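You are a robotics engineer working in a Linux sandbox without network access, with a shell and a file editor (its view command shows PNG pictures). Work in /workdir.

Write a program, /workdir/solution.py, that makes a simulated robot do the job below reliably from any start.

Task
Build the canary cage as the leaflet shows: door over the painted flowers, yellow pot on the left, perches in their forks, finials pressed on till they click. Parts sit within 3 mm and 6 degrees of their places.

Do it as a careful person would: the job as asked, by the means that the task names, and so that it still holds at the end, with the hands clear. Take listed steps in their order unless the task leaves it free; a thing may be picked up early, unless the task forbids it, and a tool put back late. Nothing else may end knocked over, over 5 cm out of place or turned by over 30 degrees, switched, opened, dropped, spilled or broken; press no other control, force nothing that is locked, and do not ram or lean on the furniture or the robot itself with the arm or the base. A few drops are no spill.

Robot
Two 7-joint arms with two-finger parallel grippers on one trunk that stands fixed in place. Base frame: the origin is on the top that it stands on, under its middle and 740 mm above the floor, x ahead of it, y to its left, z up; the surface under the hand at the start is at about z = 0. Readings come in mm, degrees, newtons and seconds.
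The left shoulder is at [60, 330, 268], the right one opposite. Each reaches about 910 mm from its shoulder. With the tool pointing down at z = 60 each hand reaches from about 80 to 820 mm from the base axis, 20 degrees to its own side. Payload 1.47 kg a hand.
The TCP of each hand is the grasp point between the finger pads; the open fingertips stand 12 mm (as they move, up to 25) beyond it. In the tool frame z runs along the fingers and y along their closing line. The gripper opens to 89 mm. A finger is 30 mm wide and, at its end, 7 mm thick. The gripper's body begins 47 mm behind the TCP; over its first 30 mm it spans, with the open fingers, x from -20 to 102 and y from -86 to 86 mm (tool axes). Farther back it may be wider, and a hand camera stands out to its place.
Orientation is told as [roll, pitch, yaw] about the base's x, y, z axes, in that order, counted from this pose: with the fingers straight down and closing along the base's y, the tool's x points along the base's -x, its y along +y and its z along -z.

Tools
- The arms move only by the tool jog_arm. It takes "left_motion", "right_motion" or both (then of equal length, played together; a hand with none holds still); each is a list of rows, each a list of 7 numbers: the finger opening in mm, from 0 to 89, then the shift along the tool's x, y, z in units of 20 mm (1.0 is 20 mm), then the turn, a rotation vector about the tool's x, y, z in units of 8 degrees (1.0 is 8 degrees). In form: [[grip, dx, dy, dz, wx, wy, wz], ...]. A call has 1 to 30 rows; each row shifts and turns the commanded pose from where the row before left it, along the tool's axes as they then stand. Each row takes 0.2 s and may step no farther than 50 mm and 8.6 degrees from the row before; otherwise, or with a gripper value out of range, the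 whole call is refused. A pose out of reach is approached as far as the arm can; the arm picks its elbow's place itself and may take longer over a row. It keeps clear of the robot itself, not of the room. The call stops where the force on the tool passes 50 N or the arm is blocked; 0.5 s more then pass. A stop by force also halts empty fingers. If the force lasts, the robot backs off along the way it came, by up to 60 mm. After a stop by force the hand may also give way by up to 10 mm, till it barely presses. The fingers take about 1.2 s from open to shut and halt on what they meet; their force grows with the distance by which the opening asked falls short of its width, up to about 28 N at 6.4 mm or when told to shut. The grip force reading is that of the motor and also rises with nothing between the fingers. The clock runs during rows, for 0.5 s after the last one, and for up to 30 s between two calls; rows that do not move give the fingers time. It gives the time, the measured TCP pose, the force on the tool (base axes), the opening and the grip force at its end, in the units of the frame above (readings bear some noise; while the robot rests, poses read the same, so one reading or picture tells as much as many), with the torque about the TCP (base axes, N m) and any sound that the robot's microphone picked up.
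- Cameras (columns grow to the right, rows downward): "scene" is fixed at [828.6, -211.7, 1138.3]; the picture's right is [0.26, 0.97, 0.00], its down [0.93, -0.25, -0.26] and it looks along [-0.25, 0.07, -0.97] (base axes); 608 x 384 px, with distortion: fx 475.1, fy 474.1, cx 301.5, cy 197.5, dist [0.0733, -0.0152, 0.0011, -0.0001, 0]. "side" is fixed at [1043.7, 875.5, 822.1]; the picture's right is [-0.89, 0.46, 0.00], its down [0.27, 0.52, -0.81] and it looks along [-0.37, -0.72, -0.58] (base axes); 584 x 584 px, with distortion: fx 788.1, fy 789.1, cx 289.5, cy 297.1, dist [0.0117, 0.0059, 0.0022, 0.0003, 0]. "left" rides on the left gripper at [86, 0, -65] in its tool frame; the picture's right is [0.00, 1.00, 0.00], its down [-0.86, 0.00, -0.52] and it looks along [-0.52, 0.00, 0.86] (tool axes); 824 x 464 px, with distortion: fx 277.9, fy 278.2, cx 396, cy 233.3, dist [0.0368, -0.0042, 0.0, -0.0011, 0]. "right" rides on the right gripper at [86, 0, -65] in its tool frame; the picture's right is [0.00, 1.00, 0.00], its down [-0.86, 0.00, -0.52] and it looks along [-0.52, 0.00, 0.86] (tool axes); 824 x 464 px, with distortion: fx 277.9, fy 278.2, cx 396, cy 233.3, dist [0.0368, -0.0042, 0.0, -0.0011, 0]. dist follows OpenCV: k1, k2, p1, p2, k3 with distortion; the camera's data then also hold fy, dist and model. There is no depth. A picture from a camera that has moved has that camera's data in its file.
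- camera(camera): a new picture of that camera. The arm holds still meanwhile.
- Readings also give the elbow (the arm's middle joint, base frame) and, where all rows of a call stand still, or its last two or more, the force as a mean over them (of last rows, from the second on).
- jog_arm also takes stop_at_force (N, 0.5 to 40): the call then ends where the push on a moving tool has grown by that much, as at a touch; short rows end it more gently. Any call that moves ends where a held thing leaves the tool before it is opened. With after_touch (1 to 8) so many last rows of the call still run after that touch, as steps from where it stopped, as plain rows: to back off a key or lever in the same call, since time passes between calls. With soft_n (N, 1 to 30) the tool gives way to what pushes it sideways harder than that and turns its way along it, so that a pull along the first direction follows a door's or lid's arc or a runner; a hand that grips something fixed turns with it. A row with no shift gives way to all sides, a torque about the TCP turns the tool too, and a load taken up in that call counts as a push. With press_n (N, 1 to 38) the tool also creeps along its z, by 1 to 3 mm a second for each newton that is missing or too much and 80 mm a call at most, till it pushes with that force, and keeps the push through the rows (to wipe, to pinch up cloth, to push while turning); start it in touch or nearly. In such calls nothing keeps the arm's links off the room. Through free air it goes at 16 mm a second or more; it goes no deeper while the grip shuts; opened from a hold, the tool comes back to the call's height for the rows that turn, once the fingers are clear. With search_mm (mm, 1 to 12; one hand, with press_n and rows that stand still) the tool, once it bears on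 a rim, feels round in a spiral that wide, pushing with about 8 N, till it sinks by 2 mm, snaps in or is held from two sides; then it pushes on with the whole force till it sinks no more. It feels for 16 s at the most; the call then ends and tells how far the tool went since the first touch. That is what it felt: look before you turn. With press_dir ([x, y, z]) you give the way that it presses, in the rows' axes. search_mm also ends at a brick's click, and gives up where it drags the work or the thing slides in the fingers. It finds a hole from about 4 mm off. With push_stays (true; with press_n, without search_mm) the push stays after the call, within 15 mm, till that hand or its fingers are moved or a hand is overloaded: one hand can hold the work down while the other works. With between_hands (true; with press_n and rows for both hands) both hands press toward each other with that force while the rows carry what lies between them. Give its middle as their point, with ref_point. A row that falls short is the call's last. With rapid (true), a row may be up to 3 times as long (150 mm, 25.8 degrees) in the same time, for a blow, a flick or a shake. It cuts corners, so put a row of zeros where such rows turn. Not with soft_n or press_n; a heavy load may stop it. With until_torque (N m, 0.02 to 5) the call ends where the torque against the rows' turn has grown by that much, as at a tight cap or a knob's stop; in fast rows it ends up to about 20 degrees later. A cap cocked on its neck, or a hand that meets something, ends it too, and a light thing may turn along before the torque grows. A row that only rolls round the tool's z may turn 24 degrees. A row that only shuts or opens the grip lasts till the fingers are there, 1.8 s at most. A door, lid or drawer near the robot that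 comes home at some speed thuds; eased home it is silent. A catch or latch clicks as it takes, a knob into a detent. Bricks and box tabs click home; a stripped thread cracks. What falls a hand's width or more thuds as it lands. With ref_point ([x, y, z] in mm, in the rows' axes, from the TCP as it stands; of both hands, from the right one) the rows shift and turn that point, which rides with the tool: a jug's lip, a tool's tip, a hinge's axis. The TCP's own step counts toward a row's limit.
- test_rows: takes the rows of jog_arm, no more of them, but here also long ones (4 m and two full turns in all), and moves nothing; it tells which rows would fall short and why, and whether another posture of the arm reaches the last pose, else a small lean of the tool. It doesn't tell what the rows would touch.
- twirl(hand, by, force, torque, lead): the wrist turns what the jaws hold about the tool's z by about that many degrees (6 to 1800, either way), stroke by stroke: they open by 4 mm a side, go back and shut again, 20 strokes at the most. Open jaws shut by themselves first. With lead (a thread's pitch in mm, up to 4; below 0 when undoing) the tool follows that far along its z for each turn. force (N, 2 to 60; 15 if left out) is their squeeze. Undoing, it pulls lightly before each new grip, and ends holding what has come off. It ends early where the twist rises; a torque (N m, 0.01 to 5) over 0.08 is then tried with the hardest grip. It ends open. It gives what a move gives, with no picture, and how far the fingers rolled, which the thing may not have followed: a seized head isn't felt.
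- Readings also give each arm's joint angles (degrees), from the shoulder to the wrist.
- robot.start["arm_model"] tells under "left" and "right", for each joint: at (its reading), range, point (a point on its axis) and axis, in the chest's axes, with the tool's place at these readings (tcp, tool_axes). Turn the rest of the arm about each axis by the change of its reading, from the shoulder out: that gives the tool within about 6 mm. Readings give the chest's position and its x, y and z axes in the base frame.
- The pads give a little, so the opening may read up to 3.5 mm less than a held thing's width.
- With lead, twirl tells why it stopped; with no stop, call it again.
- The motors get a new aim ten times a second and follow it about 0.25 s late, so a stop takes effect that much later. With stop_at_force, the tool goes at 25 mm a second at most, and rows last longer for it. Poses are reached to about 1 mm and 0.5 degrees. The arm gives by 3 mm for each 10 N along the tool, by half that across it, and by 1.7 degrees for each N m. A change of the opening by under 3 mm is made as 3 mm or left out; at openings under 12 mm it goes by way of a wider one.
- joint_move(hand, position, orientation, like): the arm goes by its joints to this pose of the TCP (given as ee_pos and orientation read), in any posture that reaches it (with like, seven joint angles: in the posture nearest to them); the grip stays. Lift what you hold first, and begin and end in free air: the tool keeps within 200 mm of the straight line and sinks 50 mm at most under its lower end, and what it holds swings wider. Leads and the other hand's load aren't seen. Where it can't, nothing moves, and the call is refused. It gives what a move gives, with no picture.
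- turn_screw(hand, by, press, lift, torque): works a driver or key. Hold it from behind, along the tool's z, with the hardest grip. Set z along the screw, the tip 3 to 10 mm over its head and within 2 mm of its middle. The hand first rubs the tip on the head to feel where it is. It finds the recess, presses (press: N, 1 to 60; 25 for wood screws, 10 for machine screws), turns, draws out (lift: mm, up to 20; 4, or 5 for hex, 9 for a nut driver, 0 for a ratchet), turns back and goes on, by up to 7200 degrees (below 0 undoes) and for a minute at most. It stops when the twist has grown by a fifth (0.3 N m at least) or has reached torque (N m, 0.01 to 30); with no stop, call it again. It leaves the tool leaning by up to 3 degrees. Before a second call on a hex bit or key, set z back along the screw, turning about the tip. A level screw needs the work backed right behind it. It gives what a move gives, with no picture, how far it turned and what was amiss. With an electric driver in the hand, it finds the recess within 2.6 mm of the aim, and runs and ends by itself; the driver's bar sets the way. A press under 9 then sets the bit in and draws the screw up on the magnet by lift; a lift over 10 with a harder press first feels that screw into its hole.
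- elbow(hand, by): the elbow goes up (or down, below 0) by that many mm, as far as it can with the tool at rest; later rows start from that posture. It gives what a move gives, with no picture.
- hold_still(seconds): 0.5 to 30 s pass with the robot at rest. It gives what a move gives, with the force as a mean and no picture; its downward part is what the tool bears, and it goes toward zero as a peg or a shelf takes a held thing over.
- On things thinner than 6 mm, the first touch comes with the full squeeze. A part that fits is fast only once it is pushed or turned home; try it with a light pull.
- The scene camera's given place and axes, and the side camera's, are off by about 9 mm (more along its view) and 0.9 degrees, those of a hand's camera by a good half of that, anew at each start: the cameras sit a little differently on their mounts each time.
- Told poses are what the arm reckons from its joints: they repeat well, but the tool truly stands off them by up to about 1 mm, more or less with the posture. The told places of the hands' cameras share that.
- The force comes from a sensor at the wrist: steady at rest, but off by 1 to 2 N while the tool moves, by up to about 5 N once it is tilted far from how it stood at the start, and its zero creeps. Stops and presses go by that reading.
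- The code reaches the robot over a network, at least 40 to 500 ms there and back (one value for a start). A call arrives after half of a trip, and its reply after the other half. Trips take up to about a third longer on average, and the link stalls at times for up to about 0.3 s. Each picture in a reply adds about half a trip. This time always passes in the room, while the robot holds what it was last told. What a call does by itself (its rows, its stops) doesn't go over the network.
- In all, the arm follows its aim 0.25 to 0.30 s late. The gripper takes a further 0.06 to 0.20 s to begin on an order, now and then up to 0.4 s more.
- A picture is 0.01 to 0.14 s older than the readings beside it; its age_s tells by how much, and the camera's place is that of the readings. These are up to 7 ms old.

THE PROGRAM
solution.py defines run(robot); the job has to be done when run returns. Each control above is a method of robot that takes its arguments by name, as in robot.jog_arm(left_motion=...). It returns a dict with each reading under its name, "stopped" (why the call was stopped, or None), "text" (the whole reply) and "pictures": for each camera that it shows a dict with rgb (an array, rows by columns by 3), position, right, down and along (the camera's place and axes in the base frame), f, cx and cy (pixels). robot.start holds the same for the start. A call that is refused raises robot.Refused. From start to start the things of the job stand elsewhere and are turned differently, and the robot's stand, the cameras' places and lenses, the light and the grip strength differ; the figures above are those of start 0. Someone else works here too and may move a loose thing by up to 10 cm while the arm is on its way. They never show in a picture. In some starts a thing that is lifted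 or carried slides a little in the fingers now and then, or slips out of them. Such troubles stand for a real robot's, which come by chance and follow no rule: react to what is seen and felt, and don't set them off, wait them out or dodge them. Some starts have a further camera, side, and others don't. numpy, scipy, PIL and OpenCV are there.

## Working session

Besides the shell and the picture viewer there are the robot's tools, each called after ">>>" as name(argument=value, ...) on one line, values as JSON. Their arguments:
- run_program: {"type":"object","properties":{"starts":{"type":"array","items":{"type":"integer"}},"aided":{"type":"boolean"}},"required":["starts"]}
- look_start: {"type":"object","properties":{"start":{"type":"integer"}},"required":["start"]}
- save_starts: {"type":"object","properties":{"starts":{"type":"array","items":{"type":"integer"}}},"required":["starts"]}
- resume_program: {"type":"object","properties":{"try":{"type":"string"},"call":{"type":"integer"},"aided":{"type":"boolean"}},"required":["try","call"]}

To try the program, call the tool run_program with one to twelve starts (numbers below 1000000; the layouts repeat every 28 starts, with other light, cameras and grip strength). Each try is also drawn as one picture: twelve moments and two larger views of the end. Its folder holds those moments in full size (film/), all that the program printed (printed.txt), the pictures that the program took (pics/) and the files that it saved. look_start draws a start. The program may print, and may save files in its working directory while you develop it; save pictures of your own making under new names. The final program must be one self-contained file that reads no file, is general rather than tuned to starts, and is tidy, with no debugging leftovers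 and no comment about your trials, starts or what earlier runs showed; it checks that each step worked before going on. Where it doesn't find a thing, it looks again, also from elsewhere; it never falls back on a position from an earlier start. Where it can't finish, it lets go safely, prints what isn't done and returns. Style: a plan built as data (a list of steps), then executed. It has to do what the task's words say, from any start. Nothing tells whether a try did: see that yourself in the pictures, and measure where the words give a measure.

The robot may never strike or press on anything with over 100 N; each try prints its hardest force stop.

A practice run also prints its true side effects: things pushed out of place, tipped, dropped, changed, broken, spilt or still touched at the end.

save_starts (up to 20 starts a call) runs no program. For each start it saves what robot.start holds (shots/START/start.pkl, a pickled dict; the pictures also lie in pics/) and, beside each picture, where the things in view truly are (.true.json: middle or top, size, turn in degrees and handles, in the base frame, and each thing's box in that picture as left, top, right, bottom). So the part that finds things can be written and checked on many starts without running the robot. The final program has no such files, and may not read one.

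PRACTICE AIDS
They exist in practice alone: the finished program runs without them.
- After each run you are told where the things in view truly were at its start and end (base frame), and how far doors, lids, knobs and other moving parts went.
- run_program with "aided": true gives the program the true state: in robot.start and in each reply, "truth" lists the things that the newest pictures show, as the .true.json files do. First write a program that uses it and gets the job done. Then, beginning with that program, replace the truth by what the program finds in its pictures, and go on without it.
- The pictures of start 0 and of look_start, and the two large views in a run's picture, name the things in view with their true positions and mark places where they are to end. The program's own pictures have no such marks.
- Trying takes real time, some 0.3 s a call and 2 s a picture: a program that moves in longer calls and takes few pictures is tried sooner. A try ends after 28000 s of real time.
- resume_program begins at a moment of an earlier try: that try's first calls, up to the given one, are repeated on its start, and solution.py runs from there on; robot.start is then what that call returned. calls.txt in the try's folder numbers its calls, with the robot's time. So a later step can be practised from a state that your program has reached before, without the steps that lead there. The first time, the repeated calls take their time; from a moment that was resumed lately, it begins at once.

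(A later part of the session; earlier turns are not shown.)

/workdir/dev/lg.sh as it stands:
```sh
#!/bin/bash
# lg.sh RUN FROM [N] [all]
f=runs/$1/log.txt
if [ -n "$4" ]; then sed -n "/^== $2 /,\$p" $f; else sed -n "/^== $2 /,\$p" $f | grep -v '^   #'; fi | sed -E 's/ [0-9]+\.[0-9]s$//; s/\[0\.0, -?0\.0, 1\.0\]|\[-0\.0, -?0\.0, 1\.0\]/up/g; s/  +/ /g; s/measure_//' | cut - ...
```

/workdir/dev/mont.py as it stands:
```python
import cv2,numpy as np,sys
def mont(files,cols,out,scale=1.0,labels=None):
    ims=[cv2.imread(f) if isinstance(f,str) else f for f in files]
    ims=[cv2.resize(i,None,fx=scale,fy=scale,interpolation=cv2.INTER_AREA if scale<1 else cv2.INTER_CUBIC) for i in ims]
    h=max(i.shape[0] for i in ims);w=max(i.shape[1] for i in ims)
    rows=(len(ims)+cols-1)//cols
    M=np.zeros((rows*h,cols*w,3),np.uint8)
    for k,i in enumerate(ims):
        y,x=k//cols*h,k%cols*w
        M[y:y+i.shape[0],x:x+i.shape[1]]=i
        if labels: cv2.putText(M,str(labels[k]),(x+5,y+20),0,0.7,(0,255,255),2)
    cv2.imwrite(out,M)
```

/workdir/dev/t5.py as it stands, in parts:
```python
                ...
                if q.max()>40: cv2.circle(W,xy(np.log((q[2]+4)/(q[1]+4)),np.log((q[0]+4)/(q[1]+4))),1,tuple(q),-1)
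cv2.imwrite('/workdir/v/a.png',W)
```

```bash
cd /workdir && W=135 dev/lg.sh 019_start24 12 400 all | sed -n '24,75p' | grep -v cage; echo; W=135 dev/lg.sh 019_start4 12 30 all | tail -18
```

```text
 #369 t559 jog r1 [ 627. -222.4 349.6] w5.9 F[-0.2 0.2 -0.3] j3=0 
 fit load<aim back panel pics[371] sup 0.79 n89 d[-0.2 -0.2 0.9 -0. 0.1 -0. ] -> (600.6 -236.5 201.5|28.2|[0.0, 0.01, 1.0])
 #372 t561 jog r1 [ 626.9 -222.3 350.6] w5.9 F[ 0. 0.1 -0.1] j3=0 
 > lower
 #373 t562 jog r1 [ 626.9 -223.2 328.1] w5.9 F[-0.3 0.3 -0.1] j3=0 
 #374 t565 jog r11 [ 626.9 -222.7 313.6] w5.9 F[1.2 0.4 3.3] j3=0 {'stop_at_force': 6.0} 
 fit load<lower back panel pics[376] sup 0.67 n83 d[ 0.8 0.3 0.5 0.1 -1.2 -0. ] -> (597.6 -238.8 165.6|28.3|[0.03, 0.02, 1.0])
 < lower False
 #377 t568 jog r5 [ 626.8 -222.8 347.5] w5.9 F[-0.2 0.2 -0.3] j3=0 
 fit load<aim back panel pics[379] sup 0.80 n82 d[ 0.3 -0.1 -1.8 -0.1 -1. 0.1] -> (596.3 -239.4 201.6|28.1|[0.04, 0.02, 1.0])
 #380 t570 jog r1 [ 625.6 -223.2 347.9] w5.9 F[-0.1 0.3 -0.4] j3=0 
 fit load<aim back panel pics[382] sup 0.77 n82 d[-0.1 -0.2 -0.4 -0. -0. 0. ] -> (599.4 -236.4 201.6|28.1|[0.01, 0.0, 1.0])
 #383 t573 jog r1 [ 626. -223. 348.3] w5.9 F[-0.1 0.1 -0.3] j3=0 
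 > lower
 #384 t574 jog r1 [ 626.4 -223.1 326.5] w5.9 F[ 0.2 0.3 -0.2] j3=0 
 #385 t576 jog r11 [ 626.9 -223.3 308.7] w5.9 F[-0.1 0.4 -0.7] j3=1 {'stop_at_force': 6.0} 
 fit load<lower back panel pics[387] sup 0.69 n75 d[-0.1 0.2 0.2 0.1 0.2 -0. ] -> (600.9 -236.5 161.9|28.1|[0.01, 0.0, 1.0])
 #388 t584 jog r30 [ 625.6 -222.9 188.7] w5.9 F[ 0.1 0.1 -0.2] j3=1 {'stop_at_force': 12.0} 
 #389 t585 jog r1 [ 625.8 -223.4 184.8] w5.9 F[ 0.1 0.4 -0.5] j3=1 {'stop_at_force': 12.0} 
 #390 t587 jog r6 [ 626. -223.4 178.9] w5.9 F[-1.2 -0.1 3.2] j3=1 {'stop_at_force': 6.0} 
 fit load<lower back panel pics[392] sup 0.80 n23 d[-0. -0.1 0.8 0. -0.8 -0. ] -> (598.6 -237.1 31.5|28.1|[0.01, 0.0, 1.0])
 < lower False
 #393 t593 jog r22 [ 625.9 -223.4 348.7] w5.9 F[-0.1 0.4 -0.4] j3=1 
 fit load<aim back panel pics[395] sup 0.82 n81 d[ 0.4 0.1 -0.7 -0.1 0.7 0. ] -> (600.0 -236.7 201.4|28.1|[0.01, 0.0, 1.0])
 #396 t596 jog r1 [ 625.8 -223.5 347. ] w5.9 F[ 0.1 0.1 -0.4] j3=1 
 fit load<aim back panel pics[398] sup 0.81 n81 d[-0.2 0. 0. -0. -0. -0. ] -> (600.0 -236.9 200.2|28.2|[0.01, 0.0, 1.0])
 #399 t598 jog r1 [ 625.9 -223.5 347.2] w5.9 F[ 0.1 0.2 -0.5] j3=1 
 fit load<aim back panel pics[401] sup 0.81 n80 d[ 0. -0. 0. 0. 0. 0.] -> (600.0 -236.7 200.2|28.1|[0.01, 0.0, 1.0])
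 #402 t601 jog r1 [ 625.9 -223.5 347.2] w5.9 F[ 0.1 0.2 -0.5] j3=1 
 fit load<aim back panel pics[404] sup 0.81 n82 d[ 0. -0.1 0.1 -0. 0. -0. ] -> (600.0 -236.8 200.1|28.1|[0.01, 0.0, 1.0])
 #405 t603 jog r1 [ 625.9 -223.4 347.2] w5.9 F[ 0.1 0.3 -0.4] j3=1 
 > lower
 #406 t604 jog r1 [ 625.4 -223.4 323.7] w5.9 F[ 0.2 0.2 -0.7] j3=1 
 #407 t607 jog r11 [ 625.4 -223.3 307. ] w5.9 F[ 0. 0. -0.2] j3=1 {'stop_at_force': 6.0} 
 fit load<lower back panel pics[409] sup 0.71 n73 d[ 0.2 0.2 0. 0.1 0.2 -0. ] -> (600.1 -236.3 160.1|28.1|up)
 #410 t615 jog r30 [ 624.6 -223.2 188.2] w5.9 F[2.2 1.1 0.4] j3=1 {'stop_at_force': 12.0} 
 #411 t616 jog r1 [ 624.8 -224. 184. ] w5.9 F[1.6 1.6 0. ] j3=1 {'stop_at_force': 12.0} 
 #412 t617 jog r6 [ 624.7 -223.5 178.6] w5.9 F[2. 1.4 2.5] j3=1 {'stop_at_force': 6.0} 
 fit load<lower back panel pics[414] sup 0.79 n23 d[-0. -0. 0.4 0. -0.2 0. ] -> (598.4 -237.1 31.2|28.1|[0.01, 0.0, 1.0])
 < lower False
 #415 t624 jog r22 [ 625. -223.7 347.9] w5.9 F[-0.1 -0.4 -0.4] j3=2 
 fit load<aim back panel pics[417] sup 0.79 n89 d[-0.8 -0.3 -0.1 -0. 1.2 -0. ] -> (600.1 -236.4 199.8|28.2|up)
 #418 t626 jog r1 [ 625. -223.6 347.2] w5.9 F[-0.2 0.2 -0.4] j3=2 
 fit load<aim back panel pics[420] sup 0.83 n85 d[ 0.3 0.1 -0.1 0. -0.1 0. ] -> (597.9 -237.0 200.2|28.1|[0.01, 0.0, 1.0])

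 fit look_again<take back panel pics[499] sup 0.61 n99 d[ 1.3 -0.1 0.1 -0.1 -0.4 0.1] -> (520.0 92.5 14.9|-90.0|[0.01, 0.01, 1.0])
 #500 t792 jog r3 [521. 122.1 160.8] w6.1 F[ 0. -0.1 -0.1] j3=2 
 #501 t793 jog r4 [521.1 121.6 190.1] w6.1 F[-0.2 -0.2 -0.7] j3=2 
 > put
 #502 t795 jog r9 [519.9 120.6 286.2] w0.0 F[ 0.1 0. -0.7] j3=2 stopped in row 4 (right hand): the held thing left the tool; the comman
 !! Slipped it slipped out of the right hand
 > recover
 #503 t797 jog r3 [519.9 120.6 285.9] w20.0 F[-0.1 0.1 0.1] j3=2 
 #504 t798 jog r1 [519.7 120.5 311.6] w20.0 F[-0.1 0. -0.1] j3=3 
 > locate
 #505 t800 jog r3 [502.4 103.6 352. ] w20.0 F[0.2 0.2 0. ] j3=3 
 #506 t802 joi r [ 548.8 -145.9 422.5] w20.0 F[ 0. -0.6 -0.5] j3=-0 
 #507 t804 joi r [ 468. -349.2 450.1] w20.0 F[-0.2 0. 0.2] j3=-0 
 #508 t806 joi r [ 319.9 -460.7 430.2] w20.0 F[ 0. 0. -0.3] j3=0 
 #509 t808 joi l [445.7 329.5 410.4] w33.9 F[-0.9 -0.2 -0.5] j3=-0 
 #510 t810 joi l [485.4 124.4 389.5] w33.9 F[-0.5 -0.1 -0.4] j3=1 
 #513 t814 joi l [524.1 130.9 393.6] w33.9 F[-0.8 0. -0.4] j3=1 
 #514 t816 joi l [553.8 144.4 386.2] w33.9 F[-0.9 0.3 -0.7] j3=-3 
```

```bash
cd /workdir && cat > dev/ov.py <<'E'
import sys,cv2,glob,numpy as np
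# ov.py H cols RUN:pattern ...
H,cols=int(sys.argv[1]),int(sys.argv[2]);ims=[]
for a in sys.argv[3:]:
    run,pats=a.split(':')
    for p in pats.split(','):
        for f in sorted(glob.glob(f'/workdir/runs/{run}/ov/{p.zfill(4) if p.isdigit() else p}*')):
            i=cv2.imread(f);s=min(H/i.shape[0],1500/cols*1.3/i.shape[1]);i=cv2.resize(i,None,fx=s,fy=s,interpolation=cv2.INTER_CUBIC if s>1 else cv2.INTER_AREA)
            i=np.pad(i,((0,H-i.shape[0]),(0,3),(0,0))) if i.shape[0]<=H else i[:H]
            cv2.putText(i,f.split('/')[-1][:4],(3,16),0,.5,(0,255,0),1);ims.append(i)
rows=[np.hstack(ims[k:k+cols]) for k in range(0,len(ims),cols)];W=max(r.shape[1] for r in rows)
cv2.imwrite('/workdir/v/a.png',np.vstack([np.pad(r,((0,0),(0,W-r.shape[1]),(0,0))) for r in rows]));print(W,len(ims))
E
python dev/ov.py 620 6 019_start24:0355,0360,0368_measure_load,0376 019_start2:0410_measure_load,0413_measure_load
```

```text
866 6
```

View /workdir/v/a.png

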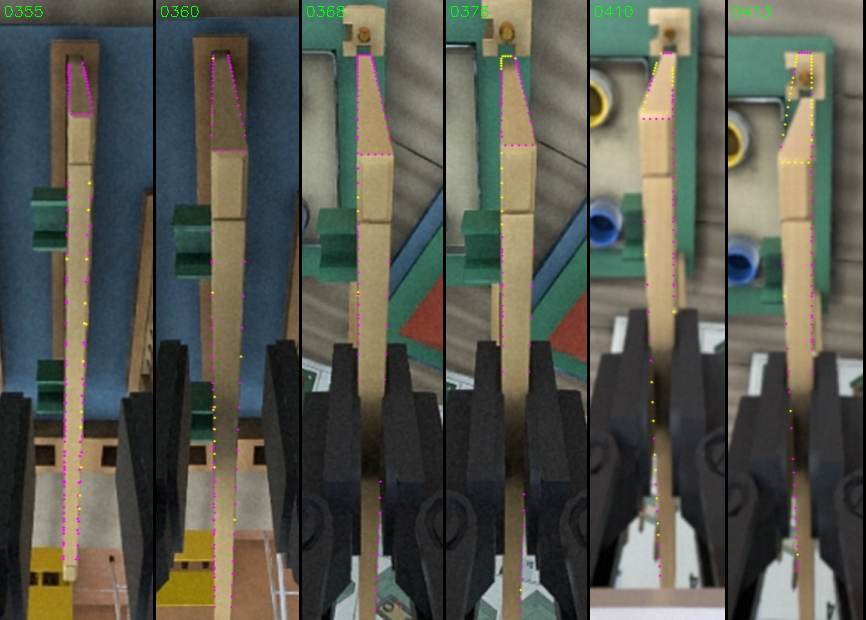

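```bash
cd /workdir && for d in runs/01[0-9]_*; do n=$(cat $d/log.txt $d/printed.txt 2>/dev/null | grep -c 'left the tool'); echo -n "$(basename $d):$n "; done; echo; grep -h -B3 'left the tool' runs/01[0-7]_*/log.txt | grep -v '!!' | cut -c1-150 | head -60; ls runs/019_start4 runs/019_start4/film; tail -3 runs/019_start4/calls.txt
```

```text
010_start4:1 011_start4:0 012_start24:1 012_start4:0 013_start4:0 014_start24:1 015_start24:0 016_start24:0 017_start2:0 017_start24:0 017_start4:0 018_start2:0 018_start24:0 018_start4:0 019_start12:0 019_start2:0 019_start24:0 019_start4:2 
   #105 t186 jog r1 [ 639.  -170.7   83.7] w3.2 F[ 0.1  0.3 -1.1] j3=1   
 > lower
   #106 t188 jog r1 [ 639.6 -170.1   73.8] w3.2 F[0.2 0.1 0.4] j3=1   
   #107 t188 jog r1 [ 639.  -171.    71.9] w0.0 F[ 0.2 -0.2  0. ] j3=1  stopped in row 1 (right hand): the held thing left the tool; the commanded pos
--
   #90 t174 jog r2 [ 626.6 -418.1   71.9] w15.7 F[0.2 0.1 0. ] j3=-0   
   #91 t176 jog r9 [ 625.8 -418.4   46.5] w15.7 F[ 0.  -0.2 -0.1] j3=-1 {'stop_at_force': 6.0}  
   #92 t178 jog r3 [ 627.2 -418.5   46.9] w2.8 F[ 0.4 -0.3  0.6] j3=-1   
   #93 t179 jog r5 [ 627.3 -418.8   87.1] w0.0 F[ 0.2 -0.1  0. ] j3=-1  stopped in row 5 (right hand): the held thing left the tool; the commanded pos
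runs/019_start4:
calls.txt
film
film.png
fits.pkl
log.txt
ov
pics
printed.txt
solution.py
st

runs/019_start4/film:
00_0s.png
01_33s.png
02_55s.png
03_93s.png
04_133s.png
05_200s.png
06_277s.png
07_347s.png
08_478s.png
09_658s.png
10_729s.png
11_843s.png
530 841.2 s joint_move
531 842.4 s hold_still
532 842.7 s camera
```

```bash
cd /workdir && ls runs/019_start4/pics/*.png | tail -6 && python - <<'E'
import sys,glob;sys.path.insert(0,'dev')
from mont import mont
fs=sorted(glob.glob('runs/019_start4/pics/*.png'))[-6:]
mont([fs[0],fs[1],fs[2],fs[5]],2,'v/a.png',0.9)
E
```

```text
runs/019_start4/pics/562_left.png
runs/019_start4/pics/566_left.png
runs/019_start4/pics/571_left.png
runs/019_start4/pics/576_left.png
runs/019_start4/pics/579_left.png
runs/019_start4/pics/582_left.png
```

View /workdir/v/a.png

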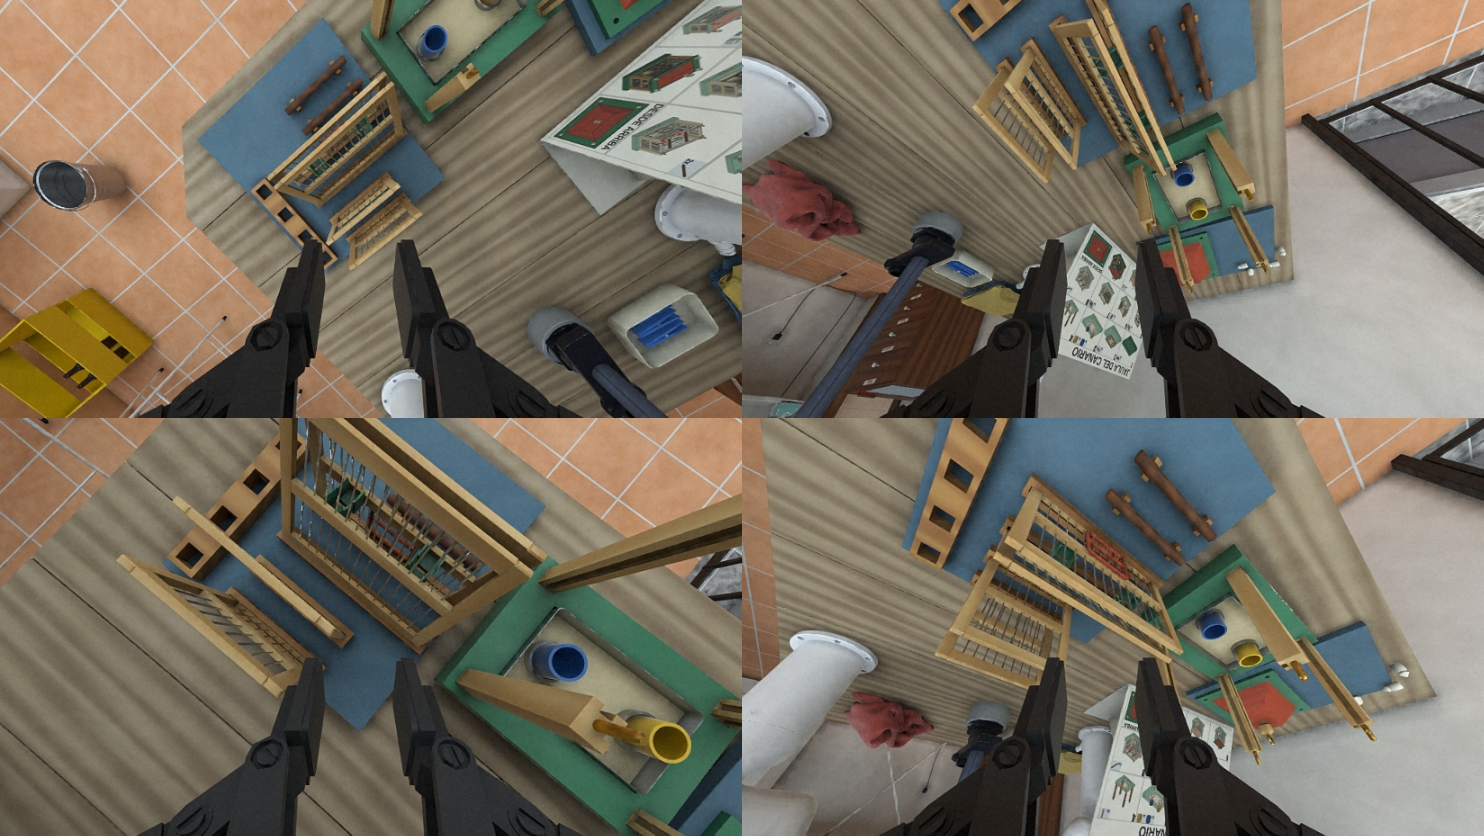

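```bash
cd /workdir && W=130 dev/lg.sh 019_start12 13 80 | grep -v 'cage<' | head -64 | cut -c1-125; head -c 600 shots/4/pics/000_scene.true.json
```

```text
== 13 end panel fitted call 378 real 827
 LEG end panel 1 right final c3.0 at[ 0. 0. 145.6] z[0.0, 0.0, -1.0] (425.5 134.3 13.9|-86.4|up)>(484.8 -142.6 34.4|-107.7|up
 LEG end panel 2 right final c3.0 at[ 0. 0. 145.6] z[0.0, 0.0, -1.0] (473.4 137.3 13.8|-86.4|up)>(484.8 -142.6 34.4|-107.7|up
 LEG end panel 1 right final c3.0 at[ 0. 0. 145.6] z[0.0, 0.0, -1.0] (425.5 134.3 13.9|-86.4|up)>(484.8 -142.6 34.4|-107.7|up
 > take
 fit look_again<take end pics[381] sup 0.72 n93 d[-1. 1.3 0.1 0.3 -0.1 0.1] -> (424.3 133.2 14.0|93.7|[0.01, -0.0, 1.0])
 fit look_again<take end pics[386] sup 0.63 n81 d[ 0.2 0.2 0.2 0. -0.2 -0.3] -> (424.0 133.4 14.1|93.4|[0.01, -0.0, 1.0])
 > put
 fit load<aim end pics[394] sup 0.75 n75 d[-0.4 -0.6 -0.3 -0.2 0.4 -0.2] -> (484.3 -141.7 203.4|-107.3|[-0.0, -0.01, 1.0])
 fit load<aim end pics[397] sup 0.74 n74 d[ 0. -0. -0.4 0. -0. 0. ] -> (485.2 -141.6 202.7|-107.8|[-0.0, -0.01, 1.0])
 fit load<aim end pics[400] sup 0.74 n75 d[ 0. -0.1 0.1 0. 0. 0. ] -> (485.1 -141.6 202.6|-107.8|[-0.0, -0.01, 1.0])
 fit load<aim end pics[403] sup 0.74 n75 d[-0.1 -0. 0.1 0. -0. -0. ] -> (485.3 -142.3 202.5|-107.8|[0.0, -0.01, 1.0])
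 > lower
 fit load<lower end pics[408] sup 0.71 n70 d[ 0.1 0.2 -1.1 -0.1 -0.5 0. ] -> (484.7 -143.1 164.7|-107.8|up)
 fit load<lower end pics[413] sup 0.52 n32 d[ 0. -0.3 1.2 -0. 0.5 0.2] -> (484.8 -140.7 37.7|-108.0|[0.0, -0.01, 1.0])
 < lower False
 fit load<aim end pics[416] sup 0.72 n75 d[ 0.4 0.2 2.7 -0.1 -0.5 -0.2] -> (482.6 -141.9 200.8|-107.8|[0.0, -0.01, 1.0])
 fit load<aim end pics[419] sup 0.77 n75 d[-0.3 -0.1 0.8 0.1 0. -0.1] -> (482.1 -142.1 202.3|-107.8|[0.0, -0.01, 1.0])
 fit load<aim end pics[422] sup 0.77 n75 d[-0.1 -0.1 0.5 0.1 0.1 0.1] -> (483.3 -143.0 202.7|-107.9|[-0.01, -0.0, 1.0])
 fit load<aim end pics[425] sup 0.76 n75 d[-0. 0. 0.1 0. 0. -0. ] -> (483.2 -143.0 202.6|-107.8|[-0.01, -0.0, 1.0])
 > lower
 < lower False
 fit load<aim end pics[431] sup 0.75 n75 d[-0.1 -0.2 0.4 0.2 -0.2 0.2] -> (481.7 -144.0 201.3|-108.0|up)
 fit load<aim end pics[434] sup 0.75 n74 d[ 0.1 0.2 -0.1 -0.1 0.1 -0.1] -> (484.1 -142.9 202.3|-107.5|up)
 > lower
 fit load<lower end pics[439] sup 0.69 n67 d[ 0.3 0.2 -1. -0.1 -0.4 -0.1] -> (484.3 -144.1 163.8|-107.4|[0.0, 0.01, 1.0])
 fit load<lower end pics[444] sup 0.51 n32 d[-0. -0.3 0.1 -0.2 0.5 -0. ] -> (486.6 -140.9 34.2|-107.4|[-0.01, -0.01, 1.0])
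 < lower True
 > sits_right
 fit sits_right<g end pics[448] sup 0.80 n55 d[-0.5 0.2 0.1 0.1 0.5 0.2] -> (483.3 -142.3 34.3|-107.5|[0.01, -0.0, 1.0])
 < sits_right True
== 14 end panel fitted call 448 real 987
 LEG end panel 2 right final c3.7 at[ -0.2 0. 132.7] z[-0.17, 0.0, -0.98] (473.4 137.3 13.8|-86.4|up)>(684.4 -206.6 34.2|-107
 > take
 fit look_again<take end pics[454] sup 0.79 n66 d[ 1. 2.2 -0. 0.6 0.5 0.1] -> (471.1 138.2 13.8|93.8|[0.01, 0.01, 1.0])
 fit look_again<take end pics[459] sup 0.78 n53 d[ 3. 1.8 -0.2 0.7 1.8 -0.2] -> (469.1 141.0 13.6|93.7|[0.02, 0.04, 1.0])
 !! Trouble the end panel 2 has moved
 > recover
 > locate
 recognise end pics[466, 470] r15 1.03/0.58/145(472.7 136.7 13.8|93.6|up) 1.02/0.58/145(472.7 136.6 13.8|93.6|up) 1.02/0.57/1
 LEG end panel 2 right final c3.7 at[ -0.2 0. 132.7] z[-0.17, 0.0, -0.98] (472.7 136.7 13.8|-86.4|up)>(684.4 -206.6 34.2|-107
 > take
 fit look_again<take end pics[476] sup 0.78 n66 d[-0.7 1.7 -0. -0.1 0.2 0.1] -> (471.7 138.3 13.8|93.7|[0.01, -0.0, 1.0])
 fit look_again<take end pics[481] sup 0.65 n65 d[-0.9 -1.9 0. 0.2 0.5 -0.2] -> (470.2 136.6 13.8|93.5|[0.02, -0.0, 1.0])
 > put
 fit load<aim end pics[488] sup 0.62 n45 d[-1.9 -0.6 4.1 -0.3 -0.4 -0.1] -> (683.8 -209.0 197.8|-107.7|[-0.0, 0.01, 1.0])
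 fit load<aim end pics[491] sup 0.68 n48 d[-0. -0.1 0.4 -0.1 0.1 -0. ] -> (684.9 -207.6 201.7|-107.7|up)
 > lower
 fit load<lower end pics[496] sup 0.63 n44 d[-0. -0.2 0.2 -0.2 -0.2 -0.1] -> (685.3 -207.6 163.3|-107.6|[-0.01, 0.01, 1.0])
 fit load<lower end pics[501] sup 0.64 n26 d[ 0.1 0.1 -0.5 -0.7 -0. 0.1] -> (686.7 -206.8 33.8|-107.9|[-0.01, 0.0, 1.0])
 < lower True
 > sits_right
 fit sits_right<g end pics[505] sup 0.82 n44 d[-1. 0.3 -0. 0.3 0.4 -0.1] -> (683.0 -205.4 34.2|-107.7|[0.01, -0.01, 1.0])
 < sits_right True
== 15 door panel fitted call 505 real 1104
 LEG door panel right final c3.9 at[-30. 0. 145.5] z[0.17, -0.0, -0.98] (580.4 109.1 13.7|93.6|up)>(563.2 -241.1 34.0|-17.6|u
 > take
 fit look_again<take back panel pics[511] sup 0.72 n117 d[-0.8 -0.3 0.2 -0.1 0. 0.1] -> (580.8 108.3 13.9|93.7|up)
 fit look_again<take back panel pics[516] sup 0.59 n97 d[ 0.9 -0.1 0.3 -0. -0.3 -0.1] -> (580.8 109.2 14.2|93.7|up)
 > put
 fit load<aim back panel pics[525] sup 0.75 n73 d[ 0.2 -1.1 0.2 0. 0.2 0. ] -> (562.8 -242.5 201.4|-17.6|up)
 fit load<aim back panel pics[528] sup 0.75 n73 d[ 0.3 -0. -0.4 0. -0. 0.1] -> (563.4 -241.3 202.7|-17.7|up)
 > lower
 fit load<lower back panel pics[533] sup 0.76 n66 d[-0.3 0.2 -0.2 -0.1 -0.2 -0. ] -> (563.9 -241.3 164.6|-17.7|[-0.01, 0.0, 1
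{"time_s": 0.0, "things": [{"name": "cage base", "centre": [590.0, -170.0, 17.0], "size": [250.0, 180.0, 34.0], "yaw": 90.0, "tilt": 0, "foot_top_z": [0.0, 34.0], "box": [236, 189, 342, 277]}, {"name": "floor tray", "centre": [676.0, -432.0, 23.0], "size": [170.0, 100.0, 18.0], "yaw": 86.0, "tilt": 0, "foot_top_z": [14.0, 32.0], "box": [168, 265, 240, 320]}, {"name": "cage roof", "centre": [493.0, -468.0, 65.0], "size": [244.0, 174.0, 101.0], "yaw": 86.0, "tilt": 0, "foot_top_z": [14.0, 115.0], "box": [127, 196, 225, 277]}, {"name": "corner post", "centre": [430.0, 253.0, 106.0], "size": [20.0
```

```bash
cd /workdir && ls runs/019_start12/ov | grep perch | head -8 | tr '\n' ' '; python dev/ov.py 420 4 019_start12:$(ls runs/019_start12/ov | grep perch | head -4 | cut -c1-12 | tr '\n' ',' | sed 's/,$//')
```

```text
0548_look_again_perch.jpg 0553_look_again_perch.jpg 0561_measure_load_perch.jpg 0564_measure_load_perch.jpg 0569_measure_load_perch.jpg 0576_measure_load_perch.jpg 0579_measure_load_perch.jpg 0584_measure_load_perch.jpg 923 6
```

View /workdir/v/a.png

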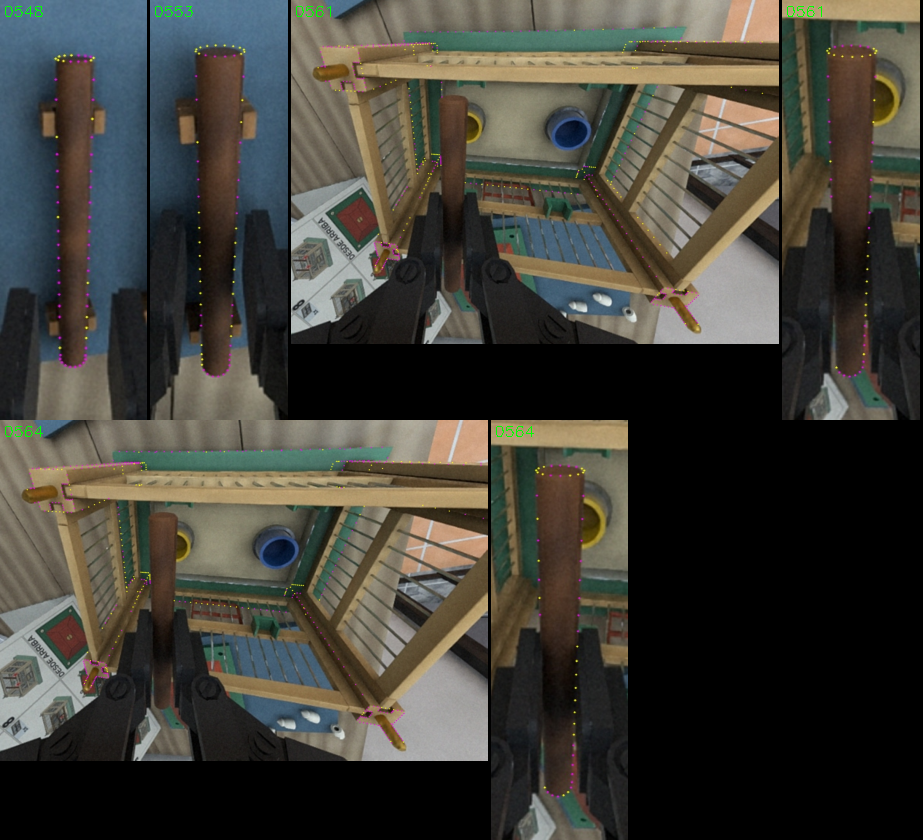

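```bash
cd /workdir && W=140 dev/lg.sh 019_start12 16 42 all | tail -39 | grep -v ' joi '; python dev/ov.py 480 3 019_start12:0569_measure_load,0576_measure_load,0584_measure_load
```

```text
 LEG perch 1 right final c4.4 at[20.9 0. 0. ] z[-1.0, 0.0, -0.0] (632.2 82.3 27.7|-176.3|[0.06, -1.0, -0.0])>(542.5 -161.5 107.4|-18.2|[-0.3
 > take
 fit look_again<take perch pics[548] sup 0.69 n62 d[-0.4 0.3 0.9 0.1 -0. 0. ] -> (632.0 81.4 27.3|-21.6|[0.07, -1.0, -0.0])
 #549 t954 jog r1 [618.8 80.4 102.2] w19.8 F[-0.6 0.1 0.2] j3=0 
 #550 t957 jog r10 [627.3 81.5 57.3] w19.8 F[-0.7 0. 0.5] j3=0 {'stop_at_force': 6.0} 
 #551 t959 jog r5 [628.4 80.6 47.8] w19.8 F[-0.6 -0.1 0.5] j3=0 {'stop_at_force': 6.0} 
 fit look_again<take perch pics[553] sup 0.47 n64 d[ 0.2 0.1 -0.3 -0.1 0.3 -0. ] -> (631.9 81.7 27.5|83.5|[0.06, -1.0, 0.01])
 #554 t963 jog r3 [628.7 81.5 47.5] w12.2 F[ 0.1 -0.6 0.5] j3=0 
 #555 t964 jog r4 [628.8 80.9 77.8] w12.2 F[-0.8 -0.4 0.2] j3=0 
 > put
 #556 t966 jog r2 [629. 80.6 118.4] w12.2 F[-0.7 -0.1 0.4] j3=1 
 fit load<aim perch pics[561] sup 0.50 n51 d[-0.6 -0.9 0.1 0.6 -0.4 0. ] -> (541.2 -161.9 195.9|-16.4|[-0.31, -0.95, 0.0])
 fit cage<aim base pics[561] sup 0.64 n416 d[-0. 0.5 -0. -0.1 0.1 0. ] -> (584.5 -174.3 0.4|-17.7|up)
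 #562 t976 jog r1 [ 547.2 -161.8 215.6] w11.5 F[-0.4 0. 0.6] j3=-1 
 fit load<aim perch pics[564] sup 0.46 n51 d[-0.1 0.1 0.7 -0. -0.7 0. ] -> (542.5 -160.8 194.9|-12.0|[-0.3, -0.95, 0.02])
 fit cage<aim base pics[564] sup 0.68 n420 d[-0.1 -0.1 -0. -0. -0. 0. ] -> (584.5 -174.5 0.4|-17.7|up)
 #565 t979 jog r1 [ 546.7 -161.8 216.8] w11.5 F[-0.3 0.1 0.4] j3=-1 
 > lower
 #566 t981 jog r4 [ 546.5 -162.1 140.4] w11.5 F[-0.2 0.1 0.6] j3=-0 
 #567 t984 jog r10 [ 547.2 -161.6 128.8] w11.5 F[-0.7 0.3 3.9] j3=-0 {'stop_at_force': 6.0} 
 fit load<lower perch pics[569] sup 0.30 n16 d[-0.5 -0.3 0.5 0.3 -2.7 -0.4] -> (541.8 -161.5 107.6|0.3|[-0.29, -0.96, 0.06])
 fit load<lower perch pics[569] sup 0.39 n16 d[-0.1 -0.5 1.1 0.4 -3.3 -0.6] -> (541.5 -161.2 107.1|3.1|[-0.28, -0.96, 0.07])
 !! Trouble the perch 1 is not seen in the hand
 > recover
 #570 t986 jog r1 [ 546.1 -162.1 135.7] w11.5 F[-0.5 0.1 0.3] j3=-0 
 > put
 #571 t989 jog r4 [ 545.6 -161.6 242.5] w11.5 F[-0.2 0.2 0.4] j3=0 
 #574 t995 jog r6 [629.3 82.5 83.9] w11.5 F[-0.5 0.1 0.1] j3=2 
 fit load<aim perch pics[576] sup 0.54 n51 d[ 0.4 0.1 -1.3 -0.1 0.4 0. ] -> (631.7 83.2 64.1|-174.3|[0.07, -1.0, -0.01])
 #577 t998 jog r1 [629.6 82.6 82.9] w11.5 F[-0.7 -0.1 0.2] j3=2 
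539 3
```

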